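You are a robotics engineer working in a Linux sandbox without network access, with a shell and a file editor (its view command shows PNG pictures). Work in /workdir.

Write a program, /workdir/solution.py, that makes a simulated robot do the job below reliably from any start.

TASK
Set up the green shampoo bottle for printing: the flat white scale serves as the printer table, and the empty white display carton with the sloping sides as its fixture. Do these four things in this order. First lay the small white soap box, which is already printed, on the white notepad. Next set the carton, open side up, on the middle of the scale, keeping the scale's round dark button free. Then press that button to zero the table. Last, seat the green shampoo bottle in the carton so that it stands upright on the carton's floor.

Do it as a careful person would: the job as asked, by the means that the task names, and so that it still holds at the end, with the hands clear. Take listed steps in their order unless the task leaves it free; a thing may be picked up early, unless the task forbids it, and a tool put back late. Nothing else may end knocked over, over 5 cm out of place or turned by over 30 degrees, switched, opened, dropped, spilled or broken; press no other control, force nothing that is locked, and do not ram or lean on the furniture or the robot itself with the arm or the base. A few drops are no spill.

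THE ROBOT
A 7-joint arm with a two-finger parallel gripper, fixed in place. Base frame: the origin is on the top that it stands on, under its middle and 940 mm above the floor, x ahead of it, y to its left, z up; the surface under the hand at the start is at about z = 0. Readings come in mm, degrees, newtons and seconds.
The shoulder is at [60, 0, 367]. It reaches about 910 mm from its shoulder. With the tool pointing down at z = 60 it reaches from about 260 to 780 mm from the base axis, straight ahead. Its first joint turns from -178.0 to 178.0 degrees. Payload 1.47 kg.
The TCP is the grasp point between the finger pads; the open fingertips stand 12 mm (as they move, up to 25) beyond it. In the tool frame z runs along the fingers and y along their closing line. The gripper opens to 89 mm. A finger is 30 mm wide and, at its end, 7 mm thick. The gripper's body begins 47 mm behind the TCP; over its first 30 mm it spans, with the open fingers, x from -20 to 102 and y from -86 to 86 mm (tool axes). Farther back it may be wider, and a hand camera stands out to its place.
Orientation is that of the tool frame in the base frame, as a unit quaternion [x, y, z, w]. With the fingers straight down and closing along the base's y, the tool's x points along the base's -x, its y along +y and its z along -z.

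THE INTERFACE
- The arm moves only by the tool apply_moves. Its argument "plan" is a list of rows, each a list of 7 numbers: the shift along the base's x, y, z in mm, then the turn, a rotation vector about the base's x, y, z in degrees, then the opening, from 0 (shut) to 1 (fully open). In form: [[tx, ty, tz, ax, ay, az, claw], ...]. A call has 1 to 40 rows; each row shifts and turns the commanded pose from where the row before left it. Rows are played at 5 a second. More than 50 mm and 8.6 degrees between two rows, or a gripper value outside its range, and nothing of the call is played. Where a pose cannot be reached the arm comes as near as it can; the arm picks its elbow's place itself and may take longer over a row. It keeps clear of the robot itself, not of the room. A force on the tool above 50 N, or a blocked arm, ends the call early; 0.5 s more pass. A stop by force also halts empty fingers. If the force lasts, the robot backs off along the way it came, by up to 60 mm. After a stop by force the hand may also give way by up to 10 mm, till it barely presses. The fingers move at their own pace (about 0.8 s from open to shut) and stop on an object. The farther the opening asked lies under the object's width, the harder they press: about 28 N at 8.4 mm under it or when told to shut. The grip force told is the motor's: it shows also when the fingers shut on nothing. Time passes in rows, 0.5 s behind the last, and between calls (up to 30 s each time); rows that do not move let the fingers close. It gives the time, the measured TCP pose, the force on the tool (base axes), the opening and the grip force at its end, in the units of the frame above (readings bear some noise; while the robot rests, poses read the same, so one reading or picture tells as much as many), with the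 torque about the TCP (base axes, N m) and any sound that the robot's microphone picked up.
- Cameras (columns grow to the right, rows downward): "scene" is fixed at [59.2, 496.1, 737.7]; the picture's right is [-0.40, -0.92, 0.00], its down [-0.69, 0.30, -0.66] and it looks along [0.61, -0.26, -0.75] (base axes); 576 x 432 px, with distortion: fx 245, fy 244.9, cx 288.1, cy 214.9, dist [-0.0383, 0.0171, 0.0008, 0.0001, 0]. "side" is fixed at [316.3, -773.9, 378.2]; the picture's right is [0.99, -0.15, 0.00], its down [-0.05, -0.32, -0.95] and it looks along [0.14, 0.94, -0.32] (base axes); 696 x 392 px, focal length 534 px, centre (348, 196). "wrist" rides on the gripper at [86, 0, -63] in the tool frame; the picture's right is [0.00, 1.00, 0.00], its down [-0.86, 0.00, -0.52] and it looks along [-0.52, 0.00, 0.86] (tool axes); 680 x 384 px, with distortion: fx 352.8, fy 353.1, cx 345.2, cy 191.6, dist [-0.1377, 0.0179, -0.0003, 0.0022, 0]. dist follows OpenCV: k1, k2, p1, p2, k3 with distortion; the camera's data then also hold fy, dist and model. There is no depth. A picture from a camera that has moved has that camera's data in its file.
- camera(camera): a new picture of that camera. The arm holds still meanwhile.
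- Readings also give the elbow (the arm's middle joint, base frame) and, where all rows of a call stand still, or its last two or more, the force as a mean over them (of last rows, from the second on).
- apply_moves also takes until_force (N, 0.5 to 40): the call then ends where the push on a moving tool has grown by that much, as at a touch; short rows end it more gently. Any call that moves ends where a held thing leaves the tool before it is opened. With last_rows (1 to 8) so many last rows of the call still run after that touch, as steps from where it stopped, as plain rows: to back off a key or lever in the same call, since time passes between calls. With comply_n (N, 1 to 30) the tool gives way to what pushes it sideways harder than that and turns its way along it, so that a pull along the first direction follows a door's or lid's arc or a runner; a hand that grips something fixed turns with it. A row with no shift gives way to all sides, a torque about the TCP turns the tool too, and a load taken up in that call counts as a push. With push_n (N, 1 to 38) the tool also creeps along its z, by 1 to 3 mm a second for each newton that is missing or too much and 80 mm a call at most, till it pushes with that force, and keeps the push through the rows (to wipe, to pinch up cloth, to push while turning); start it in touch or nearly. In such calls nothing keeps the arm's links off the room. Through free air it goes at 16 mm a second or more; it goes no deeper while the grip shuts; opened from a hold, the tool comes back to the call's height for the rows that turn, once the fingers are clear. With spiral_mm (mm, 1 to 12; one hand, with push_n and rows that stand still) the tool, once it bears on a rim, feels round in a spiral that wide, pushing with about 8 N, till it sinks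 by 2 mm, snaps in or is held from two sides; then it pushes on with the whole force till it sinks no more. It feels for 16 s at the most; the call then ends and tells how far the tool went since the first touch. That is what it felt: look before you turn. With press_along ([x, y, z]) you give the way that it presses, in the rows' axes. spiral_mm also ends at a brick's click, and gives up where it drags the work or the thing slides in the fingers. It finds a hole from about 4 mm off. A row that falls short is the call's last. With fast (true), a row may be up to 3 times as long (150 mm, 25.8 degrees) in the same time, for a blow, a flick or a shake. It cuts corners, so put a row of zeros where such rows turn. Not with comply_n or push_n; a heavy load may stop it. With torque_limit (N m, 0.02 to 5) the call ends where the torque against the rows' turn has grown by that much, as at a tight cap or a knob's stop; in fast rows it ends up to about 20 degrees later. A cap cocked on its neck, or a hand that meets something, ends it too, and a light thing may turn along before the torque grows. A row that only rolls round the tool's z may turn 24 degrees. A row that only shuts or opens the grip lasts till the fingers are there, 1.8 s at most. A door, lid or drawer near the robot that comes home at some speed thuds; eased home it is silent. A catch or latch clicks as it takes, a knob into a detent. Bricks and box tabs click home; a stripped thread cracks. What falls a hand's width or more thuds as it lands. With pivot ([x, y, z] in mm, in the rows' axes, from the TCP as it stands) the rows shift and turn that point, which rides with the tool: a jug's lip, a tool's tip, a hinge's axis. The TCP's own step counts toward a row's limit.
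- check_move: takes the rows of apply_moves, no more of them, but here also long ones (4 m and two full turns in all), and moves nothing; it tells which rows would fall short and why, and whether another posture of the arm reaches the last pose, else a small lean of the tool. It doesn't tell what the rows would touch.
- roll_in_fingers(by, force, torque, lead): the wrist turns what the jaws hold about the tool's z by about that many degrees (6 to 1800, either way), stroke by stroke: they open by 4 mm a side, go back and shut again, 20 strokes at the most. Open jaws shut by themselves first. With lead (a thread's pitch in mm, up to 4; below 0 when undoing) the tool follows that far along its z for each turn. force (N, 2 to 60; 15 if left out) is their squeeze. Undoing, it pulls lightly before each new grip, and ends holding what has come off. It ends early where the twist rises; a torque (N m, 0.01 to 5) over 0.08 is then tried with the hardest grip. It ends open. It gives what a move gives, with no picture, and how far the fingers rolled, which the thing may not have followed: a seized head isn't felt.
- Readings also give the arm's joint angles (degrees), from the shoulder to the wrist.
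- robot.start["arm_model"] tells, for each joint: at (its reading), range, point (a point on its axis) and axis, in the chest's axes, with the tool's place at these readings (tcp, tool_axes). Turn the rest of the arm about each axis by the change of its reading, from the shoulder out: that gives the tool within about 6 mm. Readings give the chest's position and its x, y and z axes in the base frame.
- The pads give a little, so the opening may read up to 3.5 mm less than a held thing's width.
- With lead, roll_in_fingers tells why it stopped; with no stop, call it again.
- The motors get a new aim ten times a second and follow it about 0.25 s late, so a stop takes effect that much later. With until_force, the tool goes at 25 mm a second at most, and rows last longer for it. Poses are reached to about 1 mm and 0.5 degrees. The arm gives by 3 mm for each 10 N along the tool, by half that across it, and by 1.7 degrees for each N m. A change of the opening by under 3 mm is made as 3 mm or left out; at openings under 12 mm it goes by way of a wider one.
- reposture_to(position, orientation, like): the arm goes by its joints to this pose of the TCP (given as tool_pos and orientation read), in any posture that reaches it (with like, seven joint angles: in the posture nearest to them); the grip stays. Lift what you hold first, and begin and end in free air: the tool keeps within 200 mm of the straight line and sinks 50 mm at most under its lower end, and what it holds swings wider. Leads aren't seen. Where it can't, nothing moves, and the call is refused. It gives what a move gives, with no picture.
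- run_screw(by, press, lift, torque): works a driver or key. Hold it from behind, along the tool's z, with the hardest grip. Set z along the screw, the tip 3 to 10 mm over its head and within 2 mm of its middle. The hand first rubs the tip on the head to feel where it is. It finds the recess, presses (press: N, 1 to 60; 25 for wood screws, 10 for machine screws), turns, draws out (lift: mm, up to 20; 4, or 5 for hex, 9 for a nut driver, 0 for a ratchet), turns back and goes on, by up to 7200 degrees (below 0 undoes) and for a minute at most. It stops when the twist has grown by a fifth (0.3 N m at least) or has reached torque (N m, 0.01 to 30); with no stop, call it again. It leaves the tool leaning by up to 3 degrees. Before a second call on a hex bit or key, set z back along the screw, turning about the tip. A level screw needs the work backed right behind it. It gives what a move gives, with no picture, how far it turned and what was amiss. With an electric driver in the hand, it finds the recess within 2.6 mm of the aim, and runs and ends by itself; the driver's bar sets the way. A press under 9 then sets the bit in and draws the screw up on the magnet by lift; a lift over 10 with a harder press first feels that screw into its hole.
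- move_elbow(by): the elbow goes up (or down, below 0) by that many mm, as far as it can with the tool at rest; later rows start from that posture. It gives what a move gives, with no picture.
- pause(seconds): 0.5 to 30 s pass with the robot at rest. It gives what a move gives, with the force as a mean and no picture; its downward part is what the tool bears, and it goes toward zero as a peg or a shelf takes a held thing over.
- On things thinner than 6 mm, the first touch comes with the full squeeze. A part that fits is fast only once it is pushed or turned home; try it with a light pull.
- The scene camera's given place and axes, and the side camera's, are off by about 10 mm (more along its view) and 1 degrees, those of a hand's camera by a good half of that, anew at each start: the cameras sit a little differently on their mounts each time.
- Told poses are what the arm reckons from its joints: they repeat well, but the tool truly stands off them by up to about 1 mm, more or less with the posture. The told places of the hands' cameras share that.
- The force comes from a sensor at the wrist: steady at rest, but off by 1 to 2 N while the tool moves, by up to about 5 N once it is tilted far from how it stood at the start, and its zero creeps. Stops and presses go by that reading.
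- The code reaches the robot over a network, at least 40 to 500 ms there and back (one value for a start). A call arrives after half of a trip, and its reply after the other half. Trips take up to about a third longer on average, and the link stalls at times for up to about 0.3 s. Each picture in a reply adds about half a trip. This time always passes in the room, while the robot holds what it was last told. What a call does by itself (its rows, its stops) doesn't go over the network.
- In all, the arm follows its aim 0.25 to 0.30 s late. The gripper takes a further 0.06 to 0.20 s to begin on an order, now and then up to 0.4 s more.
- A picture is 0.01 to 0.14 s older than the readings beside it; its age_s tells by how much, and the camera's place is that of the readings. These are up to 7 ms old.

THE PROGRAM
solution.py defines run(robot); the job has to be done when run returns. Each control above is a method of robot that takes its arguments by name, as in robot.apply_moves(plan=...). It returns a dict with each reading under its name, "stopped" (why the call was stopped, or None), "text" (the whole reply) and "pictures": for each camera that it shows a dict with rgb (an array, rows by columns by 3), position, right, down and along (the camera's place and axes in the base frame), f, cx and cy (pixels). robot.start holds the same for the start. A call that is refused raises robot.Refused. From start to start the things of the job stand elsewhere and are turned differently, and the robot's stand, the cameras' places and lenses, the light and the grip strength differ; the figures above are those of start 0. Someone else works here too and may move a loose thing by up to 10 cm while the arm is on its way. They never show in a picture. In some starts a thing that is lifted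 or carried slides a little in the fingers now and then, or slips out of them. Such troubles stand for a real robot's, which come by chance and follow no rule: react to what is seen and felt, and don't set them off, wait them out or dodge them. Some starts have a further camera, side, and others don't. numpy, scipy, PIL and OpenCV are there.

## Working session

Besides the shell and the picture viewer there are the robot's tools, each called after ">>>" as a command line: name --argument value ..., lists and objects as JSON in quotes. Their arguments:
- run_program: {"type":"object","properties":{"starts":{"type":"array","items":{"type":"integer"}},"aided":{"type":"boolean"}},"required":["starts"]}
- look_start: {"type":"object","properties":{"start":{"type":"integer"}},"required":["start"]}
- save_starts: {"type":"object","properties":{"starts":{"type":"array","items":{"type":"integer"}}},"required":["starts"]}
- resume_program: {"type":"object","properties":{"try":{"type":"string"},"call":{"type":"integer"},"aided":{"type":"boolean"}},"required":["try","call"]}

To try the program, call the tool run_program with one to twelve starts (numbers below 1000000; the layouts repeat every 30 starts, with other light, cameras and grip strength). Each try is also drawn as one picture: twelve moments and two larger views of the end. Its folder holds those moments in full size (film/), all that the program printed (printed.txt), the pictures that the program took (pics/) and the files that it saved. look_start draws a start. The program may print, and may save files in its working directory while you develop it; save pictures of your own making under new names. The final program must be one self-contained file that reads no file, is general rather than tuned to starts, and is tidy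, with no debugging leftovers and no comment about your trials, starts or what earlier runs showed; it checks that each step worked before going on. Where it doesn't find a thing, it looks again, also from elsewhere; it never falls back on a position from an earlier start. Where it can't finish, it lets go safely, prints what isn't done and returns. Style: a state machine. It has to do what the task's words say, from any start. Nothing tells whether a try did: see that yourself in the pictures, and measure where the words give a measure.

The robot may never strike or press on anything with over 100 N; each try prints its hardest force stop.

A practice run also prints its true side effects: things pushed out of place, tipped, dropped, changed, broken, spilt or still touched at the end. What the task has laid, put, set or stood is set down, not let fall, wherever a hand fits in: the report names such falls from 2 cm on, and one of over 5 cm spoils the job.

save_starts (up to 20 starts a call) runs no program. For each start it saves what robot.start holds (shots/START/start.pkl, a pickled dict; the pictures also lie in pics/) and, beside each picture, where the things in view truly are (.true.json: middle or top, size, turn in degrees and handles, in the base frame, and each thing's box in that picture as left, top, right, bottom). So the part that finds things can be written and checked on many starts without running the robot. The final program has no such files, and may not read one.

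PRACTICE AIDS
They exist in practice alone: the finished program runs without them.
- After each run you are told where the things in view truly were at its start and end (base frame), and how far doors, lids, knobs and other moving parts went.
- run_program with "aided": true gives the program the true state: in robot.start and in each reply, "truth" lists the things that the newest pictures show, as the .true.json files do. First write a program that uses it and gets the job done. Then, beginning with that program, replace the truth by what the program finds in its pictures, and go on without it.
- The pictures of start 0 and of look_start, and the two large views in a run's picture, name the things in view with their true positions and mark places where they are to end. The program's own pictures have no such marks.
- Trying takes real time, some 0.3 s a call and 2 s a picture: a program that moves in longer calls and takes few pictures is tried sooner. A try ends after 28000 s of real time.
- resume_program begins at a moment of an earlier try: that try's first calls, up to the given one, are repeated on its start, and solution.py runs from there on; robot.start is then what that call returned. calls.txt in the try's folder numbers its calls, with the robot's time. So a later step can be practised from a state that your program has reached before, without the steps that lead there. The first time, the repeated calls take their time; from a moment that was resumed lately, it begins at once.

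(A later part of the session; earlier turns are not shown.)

```bash
cd /workdir && cat parts/1_head.py parts/2_shapes.py
```

```text
"""Set up the shampoo bottle for printing.

Soap box onto the notepad, carton onto the scale, zero the scale, bottle into the carton.
Things are found by fitting their shapes to pictures of the wrist camera, and every move is
simulated against a model of what was seen before it is made. Units: mm, degrees, newtons.
"""
from collections import Counter
from dataclasses import dataclass
from enum import Enum, auto
from functools import cache
from itertools import chain, product

import cv2
import numpy as np
from scipy.ndimage import maximum_filter1d
from scipy.optimize import least_squares, linprog
from scipy.spatial.transform import Rotation


class Setback(Exception):
    """A step did not go as meant; the state machine decides what follows."""


# ---------------------------------------------------------------- geometry

UP = np.array([0.0, 0.0, 1.0])


def frame(position=(0, 0, 0), yaw=0.0, pitch=0.0, roll=0.0):
    pose = np.eye(4)
    pose[:3, :3] = Rotation.from_euler("ZYX", [yaw, pitch, roll], degrees=True).as_matrix()
    pose[:3, 3] = position
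    return pose


def hand(position, heading, tilt=0.0):
    """Tool pose with the camera side toward `heading`, the fingers leaning that way by `tilt`."""
    return frame(position, heading, -tilt, 180.0)


def shifted(pose, by):
    moved = pose.copy()
    moved[..., :3, 3] += by
    return moved


def transform(pose, points):
    """Points (n, 3) in the frame of one pose, or of each of many."""
    return np.asarray(points, float) @ np.swapaxes(pose[..., :3, :3], -1, -2) + pose[..., None, :3, 3]


def local(pose, points):
    return (np.asarray(points, float) - pose[:3, 3]) @ pose[:3, :3]


def bearing(vector):
    return np.degrees(np.arctan2(vector[..., 1], vector[..., 0]))


def wrap(angle):
    return (angle + 180.0) % 360.0 - 180.0


def unit(vector):
    return vector / np.maximum(np.linalg.norm(vector, axis=-1, keepdims=True), 1e-9)


def angle_between(a, b):
    return np.degrees(np.arccos(np.clip(unit(a) @ unit(b), -1.0, 1.0)))


def step_between(a, b):
    """Shift and rotation vector, in base axes, from pose a to pose b."""
    turn = Rotation.from_matrix(b[:3, :3] @ a[:3, :3].T).as_rotvec(degrees=True)
    return b[:3, 3] - a[:3, 3], turn


def apart(a, b):
    """Distance and angle between two poses."""
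    return tuple(float(np.linalg.norm(part)) for part in step_between(a, b))


def partway(a, b, share):
    """The pose at a share of the way from pose a to pose b."""
    shift, turn = step_between(a, b)
    pose = shifted(a, share * shift)
    pose[:3, :3] = Rotation.from_rotvec(share * turn, degrees=True).as_matrix() @ pose[:3, :3]
    return pose


def resample(poses, mm, degrees):
    """The way through `poses` in even steps no longer than mm and degrees, without its start."""
    spans = [max(d / mm, a / degrees, 1e-6) for d, a in map(apart, poses[:-1], poses[1:])]
    marks = np.r_[0.0, np.cumsum(spans)]
    way = []
    for mark in np.linspace(0.0, marks[-1], int(np.ceil(marks[-1])) + 1)[1:]:
        i = min(np.searchsorted(marks, mark) - 1, len(spans) - 1)
        way.append(partway(poses[i], poses[i + 1], (mark - marks[i]) / spans[i]))
    return np.array(way)


@dataclass
class Box:
    """A solid: an oriented box, grown by `radius` on every side."""
    pose: np.ndarray
    half: np.ndarray
    radius: float = 0.0

    @classmethod
    def between(cls, low, high, radius=0.0):
        low, high = np.array(low, float), np.array(high, float)
        return cls(frame((low + high) / 2), (high - low) / 2 - radius, radius)

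    def placed(self, pose, margin=0.0):
        return Box(pose @ self.pose, self.half, self.radius + margin)

    def distance(self, points):
        beyond = np.abs(local(self.pose, points)) - self.half
        outside = np.linalg.norm(np.maximum(beyond, 0.0), axis=-1)
        return outside + np.minimum(beyond.max(axis=-1), 0.0) - self.radius


def hidden_by(solids, eye, points, slack=5.0):
    """Which points lie more than `slack` behind one of the solids, as seen from `eye`."""
    inverse = np.linalg.inv([solid.pose for solid in solids])
    half = np.array([solid.half + 0.8 * solid.radius for solid in solids])[:, None]
    start = transform(inverse, [eye])
    ray = unit(transform(inverse, points) - start)
    ray[np.abs(ray) < 1e-6] = 1e-6
    one, other = (-half - start) / ray, (half - start) / ray
    enter, leave = np.minimum(one, other).max(axis=-1), np.maximum(one, other).min(axis=-1)
    return ((enter < leave) & (leave > 0) & (enter < np.linalg.norm(points - eye, axis=-1) - slack)).any(axis=0)


# ---------------------------------------------------------------- the things

@dataclass
class Cue:
    """Points on a thing that should show as edges (x, y, z and a direction) or in a tint (x, y, z)."""
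    kind: str
    weight: float
    points: np.ndarray


@dataclass
class Grasp:
    """A way to hold a thing: the tool's pose in the thing's frame."""
    pose: np.ndarray
    width: float
    opening: float
    cost: float

    @property
    def release(self):
        """The opening that lets go of it."""
        return min(self.width + 24.0, self.opening)


def trace(corners, step=9.0, closed=True):
    """Edge points along the line through the corners."""
    corners = np.array(corners, float)
    points = []
    for a, b in zip(corners, np.roll(corners, -1, axis=0) if closed else corners[1:]):
        count = max(round(np.linalg.norm(b - a) / step), 1)
        points += [(*(a + (i + 0.5) / count * (b - a)), *unit(b - a)) for i in range(count)]
    return np.array(points)


def rectangle(centre, width, depth, radius=0.0, step=9.0):
    corners = []
    for quarter, (i, j) in enumerate(((1, 1), (-1, 1), (-1, -1), (1, -1))):
        for angle in np.radians(90 * quarter + np.linspace(0, 90, 4 if radius else 1)):
            corners.append((i * (width / 2 - radius) + radius * np.cos(angle),
                            j * (depth / 2 - radius) + radius * np.sin(angle), 0.0))
    return trace(np.add(corners, centre), step)


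def circle(centre, radius, count=12):
    angles = np.linspace(0, 2 * np.pi, count, endpoint=False)
    outward = np.c_[np.cos(angles), np.sin(angles), np.zeros(count)]
    return np.c_[centre + radius * outward, np.cross((0, 0, 1), outward)]


def lattice(xs, ys, zs):
    return np.array([(x, y, z) for x in xs for y in ys for z in zs], float)


def block(size):
    return Box.between((-size[0] / 2, -size[1] / 2, 0), (size[0] / 2, size[1] / 2, size[2]))


def pinch(spot, heading, tilt, width, opening, cost=0.0):
    """A grasp whose finger pads lie over `spot` and reach down as far as it."""
    lean = np.radians(tilt)
    above = tip_length(width) * np.cos(lean) + FINGER_HALF_WIDTH * abs(np.sin(lean))
    pose = hand(np.add(spot, (0, 0, above)), heading, tilt)
    pads = (tip_length(width) - 15.0) * pose[:3, 2] * (1, 1, 0)
    return Grasp(shifted(pose, -pads), width, opening, cost + 0.2 * abs(tilt))


class Shape:
    """A kind of thing, in its own frame: the origin under its middle, z up."""
    name = ""
    size = (0.0, 0.0, 0.0)
    solids = ()
    marks = ()                  # its cues
    floor = 0.0                 # the height at which it bears other things
    balance = (0.0, 0.0)        # where its weight acts
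    rests_on = ()               # the things that it may be found on
    support = None              # the thing that the job puts it on
    flat = False                # whether the fingers may work right above it
    wariness = 4.0              # extra room that the arm leaves round it
    yaws = range(0, 360, 5)     # the turns that a search tries
    postures = (np.eye(4),)     # how it may lie before it is turned
    convincing = 0.4            # the least match that counts as having found it
    touch = 4.0                 # the force that tells that it has been set down
    sag = 14.0                  # how far it may sink in the fingers on its way

    def __str__(self):
        return self.name

    def form(self, pose):
        """The shape that describes the thing best when it has this pose."""
        return self

    def cues(self, eye):
        """What the thing shows to a camera at `eye`, before anything is hidden."""
        return self.marks

    def grasps(self):
        """The ways to hold it."""
        raise NotImplementedError

    def seats(self):
        """Good poses for it in its support's frame, each with a cost."""
        raise NotImplementedError

    def misfit(self, seat):
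        """How badly it sits at a pose in its support's frame; up to 1 is well."""
        raise NotImplementedError

    def hidden(self, eye, points):
        """Which of its own points the thing hides from `eye`."""
        return hidden_by(self.solids, eye, points)

    def corners(self):
        x, y, z = self.size
        return lattice((-x / 2, x / 2), (-y / 2, y / 2), (0, z))

    def middle(self, pose):
        return transform(pose, [(0, 0, self.size[2] / 2)])[0]


class Scale(Shape):
    name, size, floor, flat = "scale", (170.0, 220.0, 18.0), 18.0, True
    solids = (block(size),)
    yaws = range(0, 360, 3)
    convincing = 0.45
    pan = (0.0, 18.0, 18.0)
    button, button_radius = (55.0, -86.0, 21.0), 8.8
    display, display_size = (0.0, -86.0, 18.0), (61.5, 23.5)
    marks = (Cue("edge", 0.6, rectangle((0, 0, 16), 170, 220, 22, step=12)),
             Cue("edge", 0.25, rectangle(display, *display_size, step=7)),
             Cue("edge", 0.15, circle(np.subtract(button, (0, 0, 1.5)), button_radius)))


class Notepad(Shape):
    name, size, floor, flat = "notepad", (105.0, 148.0, 6.0), 6.0, True
    solids = (block(size),)
    yaws = range(0, 360, 4)
    convincing = 0.45
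    marks = (Cue("edge", 0.65, rectangle((0, 0, 5), 105, 148)),
             Cue("red", 0.35, lattice(np.linspace(-46, 46, 12), [70], [6])))


SCALE, NOTEPAD = Scale(), Notepad()


class Soap(Shape):
    name, size = "soap box", (92.0, 62.0, 34.0)
    solids = (block(size),)
    rests_on, support = (SCALE, NOTEPAD), NOTEPAD
    yaws = range(0, 360, 6)
    touch = 10.0
    balls = np.c_[lattice((-38, -13, 13, 38), (-23, 0, 23), (8, 26)), np.full(24, 8.0)]
    marks = (Cue("edge", 0.5, rectangle((0, 0, 32.5), 90, 59.5, step=6)),
             Cue("edge", 0.1, rectangle((0, 0, 1), 90, 59.5)),
             Cue("edge", 0.2, trace([(-42, -18, 34), (42, -18, 34)], closed=False)),
             Cue("blue", 0.2, np.r_[lattice(np.linspace(-40, 40, 9), (-20, -26), [34]),
                                    lattice(np.linspace(-28, 28, 9), [-2], [34])]))

    def grasps(self):
        return [pinch((0, 0, 7), heading, tilt, 62.0, FULL_OPENING)
                for heading in (0, 180) for tilt in (0, -15, 15, -30, 30, -45, 45)]

    def margin(self, seat):
        """How far inside the notepad's edges it lies."""
        return (np.array(NOTEPAD.size[:2]) / 2 - np.abs(transform(seat, self.corners())[:, :2])).min()

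    def seats(self):
        seats = [frame((x, y, NOTEPAD.floor), yaw) for yaw in range(0, 360, 15)
                 for x, y in ((0, 0), (0, 16), (0, -16), (10, 0), (-10, 0))]
        return [(seat, np.hypot(*seat[:2, 3]) + 2 * max(20 - self.margin(seat), 0))
                for seat in seats if self.margin(seat) > 4]

    def misfit(self, seat):
        return 1.0 - self.margin(seat) / 6.0


class Carton(Shape):
    name, size, floor, balance = "carton", (122.0, 182.0, 95.0), 3.0, (0.0, 22.0)
    rests_on, support = (SCALE, NOTEPAD), SCALE
    yaws = range(0, 360, 4)
    sag = 23.0
    outline = block(size)
    rim = ((-89.5, -60.0, 56.0, 89.5), (16.5, 22.0, 93.5, 94.5))     # a side wall's height along y

    def __init__(self):
        self.solids = [Box.between((-61, -91, 0), (61, 91, self.floor)),
                       Box.between((-61, 88, 0), (61, 91, 96)), Box.between((-61, -91, 0), (61, -88, 18))]
        for x in (-59.5, 59.5):
            slope = frame((x, -60, 22), roll=31.8)
            self.solids += [Box.between((x - 1.5, -91, 0), (x + 1.5, 91, 20)),
                            Box.between((x - 1.5, 56, 0), (x + 1.5, 91, 94)),
                            Box.between((-1.5, 0, -24), (1.5, 136, 0)).placed(slope),
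                            Box.between((-1.5, 72, -62), (1.5, 136, 0)).placed(slope)]
        spots = [(x, y) for x in (-55, 55) for y in np.linspace(-85, 85, 8)]
        spots += [(x, y) for x in (-33, -11, 11, 33) for y in (-85, 85)]
        self.balls = np.array([(x, y, z, 7) for x, y in spots
                               for z in np.linspace(7, np.interp(y, *self.rim) - 6, 3)])
        side = np.transpose(self.rim)
        rim = [(59.5, y, z) for y, z in side] + [(-59.5, y, z) for y, z in side[::-1]]
        self.marks = (Cue("edge", 0.65, trace(rim)), Cue("edge", 0.35, rectangle((0, 0, 2), 119, 179, step=12)))

    def hidden(self, eye, points):
        return hidden_by(self.solids, eye, points, 12.0)

    def grasps(self):
        walls = [((x, 89.5, 62), (0, 180), abs(x) / 10) for x in (0, -25, 25)]
        walls += [((x, y, z), (-90, 90), cost) for x in (-59.5, 59.5) for y, z, cost in ((62, 60, 1), (25, 44, 2))]
        return [pinch(spot, heading, tilt, 3.0, 40.0, cost) for spot, headings, cost in walls
                for heading in headings for tilt in (0, -15, 15, -30, 30, -45, 45)]

    def seats(self):
        return [(frame(SCALE.pan, yaw + off), 3.0 * abs(off)) for yaw in (90, -90) for off in (0, 10, -10)]

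    def misfit(self, seat):
        beside = self.outline.distance(local(seat, SCALE.button) * (1, 1, 0)) - SCALE.button_radius
        return max(np.linalg.norm(seat[:3, 3] - SCALE.pan) / 9.0, 1.0 + (15.0 - beside) / 10.0)


SOAP, CARTON = Soap(), Carton()


def flanks(eye, profile, step=6.0):
    """Edge points of a round thing's two sides as they are seen from `eye`; the profile lists (radius, z)."""
    spread = np.degrees(np.arccos(min(profile[0][0] / max(np.hypot(eye[0], eye[1]), 1.0), 1.0)))
    sides = [transform(frame(yaw=bearing(eye) + turn), [(radius, 0, z) for radius, z in profile])
             for turn in (spread, -spread)]
    return np.concatenate([trace(side, step, closed=False) for side in sides])


class Bottle(Shape):
    name, size, wariness = "shampoo bottle", (58.0, 45.0, 182.0), 8.0
    solids = (Box.between((-29, -29, -20), (29, 29, 146), 26.0), Box.between((-12, -12, 120), (12, 12, 184), 9.0))
    rests_on, support = (SCALE, NOTEPAD, CARTON), CARTON
    yaws = (0,)
    convincing = 0.5
    touch = 6.0
    balls = np.r_[np.c_[circle((0, 0, 9), 20, 8)[:, :3], np.full(8, 9.0)],
                  [(0, 0, z, 29) for z in (30, 52, 74, 96, 118)]]
    top = circle((0, 0, 181.5), 11.8, 16)
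    marks = (Cue("olive", 0.3, np.concatenate([circle((0, 0, z), 8.5, 6)[:, :3] for z in (156, 168, 179)])),
             Cue("green", 0.2, np.concatenate([circle((0, 0, z), 18, 4)[:, :3] for z in range(20, 130, 15)])))

    def form(self, pose):
        return FALLEN_BOTTLE if pose[2, 2] < 0.94 else BOTTLE

    def cues(self, eye):
        return (Cue("edge", 0.5, np.r_[self.top, flanks(eye, ((12, 151), (12, 181)))]), *self.marks)

    def hidden(self, eye, points):
        return np.zeros(len(points), bool)

    def grasps(self):
        return [pinch((0, 0, 151), heading, tilt, 24.0, 58.0, 10.0 * (tilt < 0))
                for heading in np.arange(0, 360, 7.5) for tilt in (0, 15, 30, 45, 60, 70, -15, -30, -45)]

    def seats(self):
        return [(frame((0, 0, CARTON.floor), yaw), 0.0) for yaw in range(0, 360, 15)]

    def misfit(self, seat):
        return np.abs(seat[:2, 3] / (22.0, 35.0)).max()


class FallenBottle(Bottle):
    """The shampoo bottle when it lies or leans somewhere after a slip."""
    yaws = range(0, 360, 8)
    convincing = 0.57
    postures = tuple(frame((0, 0, height), pitch=tilt) @ frame((0, 0, -91))
                     for height, tilt in ((23, 90), (42, 87), (66, 76), (85, 55), (100, 35)))
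    body = np.concatenate([circle((0, 0, z), 16, 4)[:, :3] for z in range(12, 130, 12)])

    def cues(self, eye):
        ends = np.r_[circle((0, 0, 2), 24, 20), self.top]
        return (Cue("edge", 0.3, flanks(eye, ((27, 6), (28, 124), (14, 146)), 9.0)),
                Cue("edge", 0.15, flanks(eye, ((12, 154), (12, 181)))),
                Cue("edge", 0.15, ends[unit(ends[:, :2]) @ unit(eye[:2]) > 0.3]),
                Cue("olive", 0.2, self.marks[0].points), Cue("green", 0.2, self.body))

    def grasps(self):
        """By the cap, with the fingers coming from the side that lies uppermost."""
        return [pinch((-5, 0, 151), heading + skew, tilt, 24.0, 58.0, abs(skew) / 2) for skew in (0, -15, 15)
                for heading, tilt in ((180, -35), (180, -45), (180, -55), (180, -65), (0, 75), (0, 85))]

    def righting(self, pose, spin):
        """The poses by which it is stood up over its foot, and turned by `spin` as it rises."""
        axis, radius = pose[:3, 2], self.size[1] / 2
        turn = angle_between(axis, UP) * unit(np.cross(axis, UP))
        poses = []
        for share in np.linspace(0.0, 1.0, 17):
            risen = shifted(pose, share * radius * axis * (1, 1, 0))
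            risen[:3, :3] = (Rotation.from_rotvec(spin * share ** 2 * UP, degrees=True)
                             * Rotation.from_rotvec(share * turn, degrees=True)).as_matrix() @ pose[:3, :3]
            poses.append(shifted(risen, (8.0 + radius * (np.hypot(*risen[:2, 2]) - np.hypot(*axis[:2]))) * UP))
        return np.array(poses)

    def misfit(self, seat):
        return np.inf


class Sprayer(Shape):
    """The tall spray bottle. It is looked for only so that the arm keeps away from it."""
    name, size, wariness = "spray bottle", (111.0, 58.0, 270.0), 14.0
    solids = (Box.between((-56, -30, -20), (56, 30, 200), 24.0), Box.between((-72, -20, 180), (72, 20, 274), 12.0))
    yaws = range(0, 360, 10)
    convincing = 0.55
    marks = (Cue("edge", 0.25, rectangle((0, 0, 3), 104, 56, 24)),
             Cue("dark", 0.15, rectangle((0, 0, 0), 130, 80, 36, step=20)[:, :3]),
             Cue("white", 0.25, np.r_[lattice((-40, 0, 40), (-14, 14), (24, 64, 104)),
                                      lattice((-45, -25, -5, 15), (-5, 5), [258])]),
             Cue("deep green", 0.35, np.r_[lattice((-8, 8), (-8, 8), (198, 208)), lattice([-64], (-3, 3), [254])]))

    def hidden(self, eye, points):
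        return (points[:, 2] < 10) & hidden_by(self.solids[:1], eye, points, 15.0)


BOTTLE, FALLEN_BOTTLE, SPRAYER = Bottle(), FallenBottle(), Sprayer()
```

```bash
cd /workdir && cat parts/3_arm.py parts/5_plan.py
```

```text
# ---------------------------------------------------------------- the arm and the room

FULL_OPENING = 89.0
FINGER_HALF_WIDTH = 15.0
PANEL_HEIGHT = 383.0
CLUTTER_HEIGHT = 34.0       # low things are not looked for, but passed over
COUNTER = Box.between((-2000, -2000, -100), (2000, 2000, 0))
CLUTTER = Box.between((-2000, -2000, -100), (2000, 2000, CLUTTER_HEIGHT))
PANEL_AND_WALL = [Box.between((0, -2000, -100), (500, 2000, PANEL_HEIGHT + 10)),
                  Box.between((20, -2000, -100), (500, 2000, 2000))]
STAND = [Box.between((-142, -130, 60), (142, 220, 102)),
         Box.between((-125, -125, -125), (125, 125, 125), 125.0),
         Box.between((-5, -65, 0), (125, 65, 430), 65.0),
         Box.between((-135, 140, 0), (-75, 200, 1100), 30.0)]


def tip_length(opening):
    """How far the fingertips stand beyond the TCP; they swing on links."""
    return np.sqrt(55.0 ** 2 - (opening / 2 - 8.6) ** 2) - 29.7


def mirrored(balls):
    return np.array(balls + [(x, -y, z, r) for x, y, z, r in balls if y], float)


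def finger_balls(opening):
    """Balls (x, y, z, radius) in the tool frame that cover the fingers."""
    tip, inner = tip_length(opening), opening / 2
    return mirrored([(x, inner + 3.5, tip - back, 4) for x in (-11, 0, 11) for back in (4, 14, 24)]
                    + [(x, inner + 8, tip - back, 8) for x in (-7, 7) for back in (24, 38)]
                    + [(x, inner + 13, tip - 52, 12) for x in (-5, 5)])


def body_balls(opening):
    """Balls that cover the rest of the hand, with its camera."""
    return mirrored([(-14, 40, -57, 14), (14, 40, -57, 14), (0, opening / 2 + 28, tip_length(opening) - 65, 15),
                     (0, 44 + opening / 3, -48 - opening / 4, 14), (0, 28, -72, 27), (0, 20, -105, 36),
                     (0, 15, -140, 40), (0, 0, -72, 27), (0, 0, -175, 48), (0, 0, -240, 50),
                     (-44, 0, -100, 30), (88, 0, -78, 25), (55, 0, -108, 14)])


def hand_balls(opening):
    return np.r_[finger_balls(opening), body_balls(opening)]


def placed_balls(poses, balls):
    centres = transform(poses, balls[:, :3])
    return np.concatenate([centres, np.broadcast_to(balls[:, 3:], centres.shape[:-1] + (1,))], axis=-1)


def gaps_to(balls, solids):
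    """For each solid, the least gap between it and each set of balls (..., n, 4)."""
    return np.array([(solid.distance(balls[..., :3]) - balls[..., 3]).min(axis=-1) for solid in solids])


def clearance(balls, solids):
    return gaps_to(balls, solids).min(axis=0)


class Arm:
    """Kinematics from the robot's own arm model, for many postures at a time."""

    def __init__(self, start):
        model, chest = start["arm_model"], np.array(start["chest position"])
        self.home, self.limits = np.array(model["at"]), np.array(model["range"])
        self.points, self.axes = np.array(model["point"]) + chest, unit(np.array(model["axis"]))
        self.tool = frame(np.array(model["tcp"]) + chest)
        self.tool[:3, :3] = Rotation.from_matrix(np.array(model["tool_axes"]).T).as_matrix()
        self.base = self.points[0] * (1, 1, 0)

    def outlook(self, radius, height, tilt, heading):
        """A tool pose that faces away from the base."""
        return hand(transform(frame(self.base, heading), [(radius, 0, height)])[0], heading, tilt)

    def forward(self, joints):
        """Tool poses, and a point on and the direction of each joint's axis."""
        link, points, axes = np.tile(np.eye(4), (len(joints), 1, 1)), [], []
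        for point, axis, angle in zip(self.points, self.axes, (joints - self.home).T):
            turn = link[:, :3, :3]
            points.append(turn @ point + link[:, :3, 3])
            axes.append(turn @ axis)
            turn = turn @ Rotation.from_rotvec(angle[:, None] * axis, degrees=True).as_matrix()
            link[:, :3, :3], link[:, :3, 3] = turn, points[-1] - turn @ point
        return link @ self.tool, np.stack(points, axis=1), np.stack(axes, axis=1)

    def _approach(self, joints, goals, free, rounds):
        """Least joint motion toward the goals, which is how the controller moves."""
        for _ in range(rounds):
            poses, points, axes = self.forward(joints)
            turn = Rotation.from_matrix(goals[:, :3, :3] @ poses[:, :3, :3].transpose(0, 2, 1))
            error = np.c_[(goals[:, :3, 3] - poses[:, :3, 3]) / 300, turn.as_rotvec()]
            effect = np.concatenate([np.cross(axes, poses[:, None, :3, 3] - points) / 300, axes], axis=2)
            effect = effect * np.array(free)[:, None]
            square = effect.transpose(0, 2, 1) @ effect + 2e-4 * np.eye(6)
            change = (effect @ np.linalg.solve(square, error[..., None]))[..., 0]
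            joints = joints + np.degrees(change / np.maximum(1, np.abs(change).max(axis=1) / 0.35)[:, None])
        return joints, np.abs(error).max(axis=1) < 0.006

    def posture(self, poses):
        """Elbow-up postures for the poses, and how many degrees each has to spare (< 0: no good)."""
        joints = np.tile([0.0, 10, 0, 100, 0, 60, 0], (len(poses), 1))
        joints[:, 0] = bearing(poses[:, :3, 3] - 247 * poses[:, :3, 2] - self.base)
        joints[:, 6] = wrap(joints[:, 0] - bearing(poses[:, :3, 1]) - 90)
        joints, reached = self._approach(joints, poses, (1, 1, 0, 1, 1, 1, 1), 25)
        joints[:, 6] = wrap(joints[:, 6])
        return joints, np.where(reached, self.spare(joints), -99.0)

    def track(self, joints, poses):
        """The postures that the controller passes through along the poses, and their spare."""
        joints, way, spare = np.array([joints], float), [], []
        for pose in poses:
            joints, reached = self._approach(joints, pose[None], (1,) * 7, 3)
            way.append(joints[0])
            spare.append(self.spare(joints)[0] if reached[0] else -99.0)
        return np.array(way), np.array(spare)

    def spare(self, joints):
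        """Degrees left to the joints' ends, to a stretched elbow and to a straight wrist."""
        low, high = self.limits[:, 0] + 2.0, self.limits[:, 1] - 2.0
        low[3], low[5] = 30.0, 8.0
        return np.minimum(joints - low, high - joints).min(axis=-1)

    def link_balls(self, joints):
        """Balls that cover the forearm and the wrist."""
        _, points, axes = self.forward(joints)
        elbow, wrist, side = points[:, 3], points[:, 4], axes[:, 5]
        balls = [(elbow, 85), (0.65 * elbow + 0.35 * wrist, 70), (0.3 * elbow + 0.7 * wrist, 70),
                 (wrist, 55), (wrist + 60 * side, 50), (wrist - 60 * side, 50)]
        return np.stack([np.c_[centre, np.full(len(joints), r)] for centre, r in balls], axis=1)


class Room:
    """What has been seen so far: the pose of each thing and of the counter's back panel."""

    def __init__(self):
        self.poses = {}
        self.panel = None

    def __getitem__(self, shape):
        return self.poses[shape]

    def __contains__(self, shape):
        return shape in self.poses

    def screens(self, shape):
        """The solids that may stand between the camera and the thing."""
        return STAND + [solid.placed(pose) for other, pose in self.poses.items() if other is not shape
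                        for solid in other.solids]

    def ground(self):
        return [COUNTER] + [shape.solids[0].placed(pose) for shape, pose in self.poses.items() if shape.flat]

    def obstacles(self, but=None):
        solids = [solid.placed(pose, shape.wariness) for shape, pose in self.poses.items()
                  if shape is not but and not shape.flat for solid in shape.solids]
        if self.panel is not None:
            solids += [solid.placed(self.panel, 3.0) for solid in PANEL_AND_WALL]
        return solids

    def misfit(self, shape):
        return shape.form(self[shape]).misfit(np.linalg.inv(self[shape.support]) @ self[shape])

    def fallen(self, shape):
        return shape.form(self[shape]) is not shape

    def settled(self, shape, pose, slack=0.0):
        """The pose in which the thing would rest there, with its weight lowest.

        What it overlaps by less than `slack` is taken to lie beside it."""
        upright = frame((*pose[:2, 3], 0.0), bearing(pose[:3, 0]))
        spread = np.linspace(-0.48, 0.48, 16)
        sole = lattice(spread * shape.size[0], spread * shape.size[1], [0])
        heights = np.zeros(len(sole))
        for other in shape.rests_on:
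            if other in self:
                spots = local(self[other], transform(upright, sole))
                over = (np.abs(spots[:, :2]) < np.array(other.size[:2]) / 2 - slack).all(axis=1)
                heights[over] = np.maximum(heights[over], self[other][2, 3] + other.floor)
        plane = linprog((*shape.balance, 1), A_ub=-(sole + (0, 0, 1)), b_ub=-heights, bounds=(None, None)).x
        pitch, roll = np.degrees(np.arctan(plane[:2]))
        return upright @ frame((0, 0, plane[2]), 0.0, -pitch, roll)


class Mover:
    """Drives the arm along poses and keeps count of where it was told to be."""

    def __init__(self, robot):
        self.robot, self.reading = robot, robot.start
        self.aim = self.pose
        self.grip = self.opening

    @property
    def pose(self):
        pose = frame(self.reading["tool_pos"])
        pose[:3, :3] = Rotation.from_quat(self.reading["orientation"]).as_matrix()
        return pose

    @property
    def joints(self):
        return np.array(self.reading["joint angles"], float)

    @property
    def opening(self):
        return float(np.clip(self.reading["opening"], 0.0, FULL_OPENING))

    def _rows(self, poses):
        claw = float(self.grip / FULL_OPENING)
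        return [[*map(float, np.concatenate(step_between(a, b))), claw]
                for a, b in zip([self.aim, *poses[:-1]], poses)]

    def allows(self, poses):
        """Whether the controller would go through the poses without falling short."""
        way = resample([self.aim, *poses], 30.0, 8.0)
        way = way[np.unique(np.linspace(0, len(way) - 1, 40).round().astype(int))]
        return "fall short" not in self.robot.check_move(plan=self._rows(way))["text"]

    def follow(self, poses, mm=40.0, degrees=7.0, **options):
        """Go through the poses at mm and degrees a row. Returns why it stopped early, or None."""
        way = [*resample([self.aim, *poses], mm, degrees), poses[-1]]
        for first in range(0, len(way), 40):
            part = way[first:first + 40]
            self.reading = self.robot.apply_moves(plan=self._rows(part), **options)
            distance, angle = apart(self.pose, part[-1])
            if self.reading["stopped"] or distance > 8.0 or angle > 4.0:
                self.aim = self.pose
                return self.reading["stopped"] or "the arm fell short"
            self.aim = part[-1]
        return None

    def go(self, poses, **options):
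        stopped = self.follow(poses, **options)
        if stopped:
            raise Setback(stopped)

    def ease(self, poses):
        """Go slowly and stop at a touch: down among the things, one of them may have been moved into the way."""
        self.go(poses, mm=5, until_force=6)

        self.grip = opening
        self.reading = self.robot.apply_moves(plan=self._rows([self.aim, self.aim]))
        if self.reading["stopped"]:
            self.aim = self.pose

    def take_posture(self, joints):
        """Bring the arm to the posture nearest to `joints` that keeps the tool where it is."""
        try:
            self.reading = self.robot.reposture_to(
                position=self.aim[:3, 3].tolist(), like=joints.tolist(),
                orientation=Rotation.from_matrix(self.aim[:3, :3]).as_quat().tolist())
        except self.robot.Refused:
            self.raise_elbow()
        if self.reading["stopped"]:
            self.aim = self.pose

    def raise_elbow(self):
        try:
            self.reading = self.robot.move_elbow(by=200)
        except self.robot.Refused:
            pass

    def picture(self):
        return self.robot.camera(camera="wrist")["pictures"]["wrist"]


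# ---------------------------------------------------------------- planning

SIGHT = unit(np.array([0.0, -0.13, 1.0]))   # camera frame: the middle of what the fingers leave free
LIFT = 25.0     # a carried thing stays low, this far above whatever is under it


@dataclass
class Transfer:
    """How a thing gets to its place: by which grasp, to which pose in its support's frame."""
    grasp: Grasp
    seat: np.ndarray
    way_out: list       # from the grasp out to where the hand waits and looks


def backed_off(pose):
    """The tool pose drawn back and up, so that the fingers are off what they worked on."""
    return shifted(pose, 48 * unit(UP - pose[:3, 2]))


class Planner:
    """Chooses viewpoints, grasps and ways by simulating them in the room."""

    def __init__(self, arm, room, camera):
        self.arm, self.room, self.camera = arm, room, camera

    def gaps(self, poses, joints, opening, subject=None):
        """The least gap that the hand and the arm leave at each pose.

        The hand may come close to the `subject` that it works on, and its fingers to the ground."""
        obstacles = self.room.obstacles(but=subject)
        fingers = placed_balls(poses, finger_balls(opening))
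        ground = clearance(fingers, self.room.ground())
        if subject is not None:
            ground = np.where(ground < 2.0, -np.inf, np.inf)
        return np.min([ground, clearance(fingers, obstacles + STAND),
                       clearance(placed_balls(poses, body_balls(opening)), obstacles + STAND + [CLUTTER]),
                       clearance(self.arm.link_balls(joints), obstacles + [CLUTTER])], axis=0)

    def rate(self, poses, opening, subject=None, least=0.5, wanted=25.0):
        """Postures for the poses and what each costs in closeness and strain (inf: no good)."""
        joints, spare = self.arm.posture(poses)
        gaps = self.gaps(poses, joints, opening, subject)
        cost = 1.5 * np.maximum(wanted - gaps, 0) + 0.7 * np.maximum(20 - spare, 0) + 0.04 * np.abs(joints[:, 4])
        return joints, np.where((spare >= 0) & (gaps >= least), cost, np.inf)

    def simulate(self, joints, poses, opening, subject=None):
        """The gaps along the way through the poses; they are -inf where the arm can't follow."""
        way = resample(poses, 20.0, 5.0)
        postures, spare = self.arm.track(joints, way)
        able = spare >= min(0.0, self.arm.spare(joints)) - 3.0
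        return np.where(able, self.gaps(way, postures, opening, subject), -np.inf)

    def drawn_in(self, pose, height):
        """The pose raised to `height` and brought toward the base, where there is room to turn."""
        outward = (pose[:3, 3] - self.arm.base) * (1, 1, 0)
        radius, rise = np.linalg.norm(outward), max(height - pose[2, 3], 0.0)
        change = max(340 - radius, 0.0) - min(max(radius - 430, 0.0), 1.2 * rise)
        return shifted(pose, change * outward / radius + (0, 0, rise))

    def swings(self, start, joints, goal):
        """Ways to the goal that swing round the base: at one height after another, then with the arm tucked in."""
        (tucked,), _ = self.arm.posture(self.arm.outlook(285, 500, -10, 0)[None])
        for tuck, height in product((False, True), (None, 260, 340, 420, 500)):
            first, last = (pose if height is None else self.drawn_in(pose, height) for pose in (start, goal))
            (target,), (spare,) = self.arm.posture(last[None])
            if spare > -10:
                stops = [self.arm.track(joints, resample([start, first], 20.0, 5.0))[0][-1], target]
                if tuck:
                    stops[1:1] = [np.r_[stop[0], tucked[1:6], stop[6]] for stop in stops]
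                postures = np.concatenate([np.linspace(a, b, 16)[1:-1] for a, b in zip(stops, stops[1:])])
                yield [first, *self.arm.forward(postures)[0], last, goal]

    def free_ways(self, start, joints, goal, opening):
        """Ways for the empty hand: the roomy ones first, as direct as may be, then the tight ones."""
        end_joints = np.array([joints, self.arm.posture(goal[None])[0][0]])
        wanted = min(35.0, self.gaps(np.array([start, goal]), end_joints, opening).min() - 3.0)
        straight, tight = [[goal]] if apart(start, goal)[1] < 40 else [], []
        for way in chain(straight, self.swings(start, joints, goal)):
            gap = self.simulate(joints, [start, *way], opening).min()
            if gap >= wanted:
                yield way
            elif gap >= min(8.0, wanted - 2.0):
                tight.append((gap, way))
        for _, way in sorted(tight, key=lambda pair: -pair[0]):
            yield way

    def swing_is_clear(self, joints, others, opening):
        """Whether the arm has room to change from one posture to the other."""
        postures = np.linspace(joints, others, 9)
        return self.gaps(self.arm.forward(postures)[0], postures, opening).min() > 20.0

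    def viewpoints(self, joints, target, distance, shape, eyes=(), slant=15.0):
        """Tool poses that show the point `target` of a thing, the best first, unlike the views from `eyes`."""
        sight = self.camera[:3, :3] @ SIGHT
        poses, costs = [], []
        for heading, tilt, stretch in product(range(0, 360, 15), (-15, 0, 12, 24, 36, 48, 60, 72), (1.0, 1.25, 1.6)):
            pose = hand((0, 0, 0), heading, tilt)
            ray = pose[:3, :3] @ sight
            alike = sum(max(30 - angle_between(ray, target - eye), 0.0) for eye in eyes)
            poses.append(shifted(pose, target - stretch * distance * ray - pose[:3, :3] @ self.camera[:3, 3]))
            costs.append(0.7 * abs(angle_between(ray, -UP) - slant) + 60 * (stretch - 1) + 2 * alike)
        poses = np.array(poses)
        postures, strain = self.rate(poses, FULL_OPENING, least=25.0, wanted=60.0)
        sprawl = np.maximum(postures[:, [1, 5]] - (45, 95), 0).sum(axis=1)
        costs = np.array(costs) + 0.5 * strain + sprawl + 0.12 * np.abs(postures - joints).max(axis=1)
        chosen = np.argsort(costs)[:40]
        around = target + np.array([(0, 0, 0), (45, 0, 0), (-45, 0, 0), (0, 45, 0), (0, -45, 0)])
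        screens = self.room.screens(shape)
        for i in chosen:
            eye = (poses[i] @ self.camera)[:3, 3]
            costs[i] += 25 * hidden_by(screens, eye, around, 20.0).sum()
        return [poses[i] for i in sorted(chosen, key=costs.__getitem__)[:8] if np.isfinite(costs[i])]

    def way_out(self, pose, joints, opening, subject, target):
        """A way from `pose` at the subject out into free air that keeps the point `target` in view, or None."""
        ahead, outward = unit(np.array([pose[:3, 0], pose[:3, 3] - self.arm.base]) * (1, 1, 0))
        away = -outward if self.room.panel is None else -self.room.panel[:3, 0]
        clear, hovers, costs = backed_off(pose), [], []
        for lean in (0 * UP, 0.8 * outward, 1.8 * outward, -0.8 * outward, 0.8 * away):
            for reach in (-1.0, -0.5, 0.0, 0.5, 1.0, 2.0):
                hovers.append(shifted(clear, 77 * unit(UP + reach * ahead + lean)))
                aside = angle_between(local(hovers[-1] @ self.camera, target), SIGHT)
                costs.append(max(aside - 5, 0) + 4 * abs(reach) + 6 * np.linalg.norm(lean))
        costs = costs + 0.5 * self.rate(np.array(hovers), opening, least=8.0, wanted=30.0)[1]
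        for i in np.argsort(costs)[:8]:
            way = [pose, clear, hovers[i]]
            if (np.isfinite(costs[i]) and self.simulate(joints, way, opening, subject).min() >= 0.0
                    and self.simulate(joints, way, opening)[-4:].min() >= 0.0):
                return way[1:]
        return None

    def ground_tracks(self, held, start, end):
        """Ways of the tool from `start` to `end` that differ in their curve and in when the hand turns."""
        (first, last), _ = self.arm.posture(np.array([start, end]))
        expected = (last[0] - first[0]) - (last[6] - first[6])
        turn = expected + wrap(bearing(end[:3, 1]) - bearing(start[:3, 1]) - expected)
        pitch = Rotation.from_matrix((frame(yaw=turn) @ start)[:3, :3].T @ end[:3, :3]).as_rotvec()
        source, line = (start @ held)[:3, 3], (end @ held - start @ held)[:3, 3]
        across = unit(np.cross(line, UP))
        for bulge, (early, late) in product((0, 45, -45, 90, -90, 140, -140), ((0.2, 0.85), (0.5, 1.0), (0.0, 0.5))):
            track = []
            for share in np.linspace(0.0, 1.0, 31):
                done = ramp(share, early, late)
                pose = frame(yaw=done * turn) @ start
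                pose[:3, :3] = pose[:3, :3] @ Rotation.from_rotvec(done * pitch).as_matrix()
                spot = source + share * line + bulge * np.sin(np.pi * share) * across
                track.append(shifted(pose, spot - (pose @ held)[:3, 3]))
            yield np.array(track), abs(bulge)

    def way_up(self, grasp, start, joints):
        """The tool's way that stands the fallen bottle up, or None.

        Its foot stays down meanwhile, as it would droop from a grip on the cap alone."""
        for spin in (0, 50, -50, 100, -100):
            poses = FALLEN_BOTTLE.righting(start @ np.linalg.inv(grasp.pose), spin)
            way = [start, *(poses @ grasp.pose)]
            gaps = clearance(placed_balls(poses, BOTTLE.balls), self.room.obstacles(but=BOTTLE))
            if gaps.min() > min(gaps[0], 0.0) - 6.0 and self.simulate(joints, way, grasp.width, BOTTLE).min() > 2.0:
                return way
        return None

    def carry_ways(self, shape, grasp, start, joints, end):
        """Clear ways of the loaded tool from `start` to just above `end`, the lowest first."""
        held = np.linalg.inv(grasp.pose)
        lead = [start] if shape.form(start @ held) is shape else self.way_up(grasp, start, joints)
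        if lead is None:
            return
        load = placed_balls(held, shape.balls)
        balls = np.r_[hand_balls(grasp.width), load, placed_balls(shifted(held, -shape.sag * held[:3, 2]), shape.balls)]
        solids = self.room.obstacles(but=shape) + self.room.ground() + STAND
        lifted = shifted(np.array([lead[-1], end]), (0, 0, LIFT))
        end_gaps = gaps_to(placed_balls(lifted, balls), solids)
        ways = []
        for track, bulge in self.ground_tracks(held, lead[-1], end):
            from_ends = np.linalg.norm((track @ held)[:, None, :2, 3] - (lifted @ held)[:, :2, 3], axis=-1)
            wanted = np.minimum((end_gaps[:, None] + 0.25 * from_ends).min(axis=-1) - 1.0, 10.0)
            track = shifted(track, np.outer((placed_balls(track, load) @ (0, 0, 1, -1)).min(axis=1), (0, 0, -1)))
            heights = np.full(len(track), np.inf)
            for height in np.arange(CLUTTER_HEIGHT + 10.0 if bulge else LIFT, 225.0, 9.0):
                rest = np.flatnonzero(np.isinf(heights))
                if len(rest):
                    gaps = gaps_to(placed_balls(shifted(track[rest], (0, 0, height)), balls), solids)
                    heights[rest[(gaps >= wanted[:, rest]).all(axis=0)]] = height
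            if np.isfinite(heights).all():
                marks = np.arange(len(track))
                heights = (maximum_filter1d(heights, 3) - 14.0 * np.abs(marks[:, None] - marks)).max(axis=1)
                ways.append((heights.max() + heights.mean() + 0.12 * bulge, shifted(track, np.outer(heights, UP))))
        for _, way in sorted(ways, key=lambda pair: pair[0])[:10]:
            if self.simulate(joints, [*lead, *way, end], grasp.width, shape).min() >= 0.0:
                yield [*lead[1:], *way]

    def transfers(self, shape, support, seats, joints, shunned=()):
        """Workable ways to bring the thing to one of the seats in the frame `support`, the best first.

        Grasps near the `shunned` tool poses come last."""
        here = self.room[shape]
        grasps = [grasp for grasp in shape.form(here).grasps()
                  if clearance(placed_balls(grasp.pose, hand_balls(grasp.opening)), shape.solids) >= 4.0]
        starts = here @ np.array([grasp.pose for grasp in grasps])
        opening = grasps[0].opening
        picks, pick_costs = self.rate(starts, opening, shape)
        pick_costs += [grasp.cost for grasp in grasps] + 0.03 * np.abs(picks - joints).max(axis=1)
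        pick_costs += [sum(max(60 - sum(apart(start, pose)), 0) for pose in shunned) for start in starts]
        pairs = [(i, seat, cost) for i in np.argsort(pick_costs)[:60] if np.isfinite(pick_costs[i])
                 for seat, cost in seats]
        if not pairs:
            return
        ends = np.array([support @ seat @ grasps[i].pose for i, seat, _ in pairs])
        drops, costs = self.rate(ends, grasps[0].release, shape)
        costs += [pick_costs[i] + cost + 0.06 * np.abs(drop - picks[i]).max()
                  for (i, _, cost), drop in zip(pairs, drops)]
        ways_out, tried = {}, Counter()
        for k in np.argsort(costs):
            i, seat, _ = pairs[k]
            if np.isinf(costs[k]) or tried.total() >= 40:
                return
            if i not in ways_out:
                ways_out[i] = self.way_out(starts[i], picks[i], opening, shape, shape.middle(here))
            if ways_out[i] is not None and tried[i] < 5:
                tried[i] += 1
                if (self.way_out(ends[k], drops[k], grasps[i].release, shape, shape.middle(support @ seat))
                        and any(self.carry_ways(shape, grasps[i], starts[i], picks[i], ends[k]))):
                    yield Transfer(grasps[i], seat, ways_out[i])

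    def presses(self, joints):
        """Poses of the shut hand that just touch the scale's button, each with its way out."""
        button = transform(self.room[SCALE], [SCALE.button])[0]
        poses, costs = [], []
        for heading, tilt in product(range(0, 360, 15), (0, -12, 12, -24, 24, 36)):
            pose = hand((0, 0, 0), heading, tilt)
            contact = (-12.0 * np.sign(tilt), 0.0, tip_length(0.0))
            poses.append(shifted(pose, button - pose[:3, :3] @ contact))
            costs.append(abs(tilt) + 8.0 * (tilt != 0))
        postures, strain = self.rate(shifted(np.array(poses), (0, 0, 2)), 0.0, SCALE)
        costs = np.array(costs) + strain + 0.05 * np.abs(postures - joints).max(axis=1)
        for i in np.argsort(costs)[:20]:
            way = self.way_out(poses[i], postures[i], 0.0, SCALE, button) if np.isfinite(costs[i]) else None
            if way is not None:
                yield poses[i], way
```

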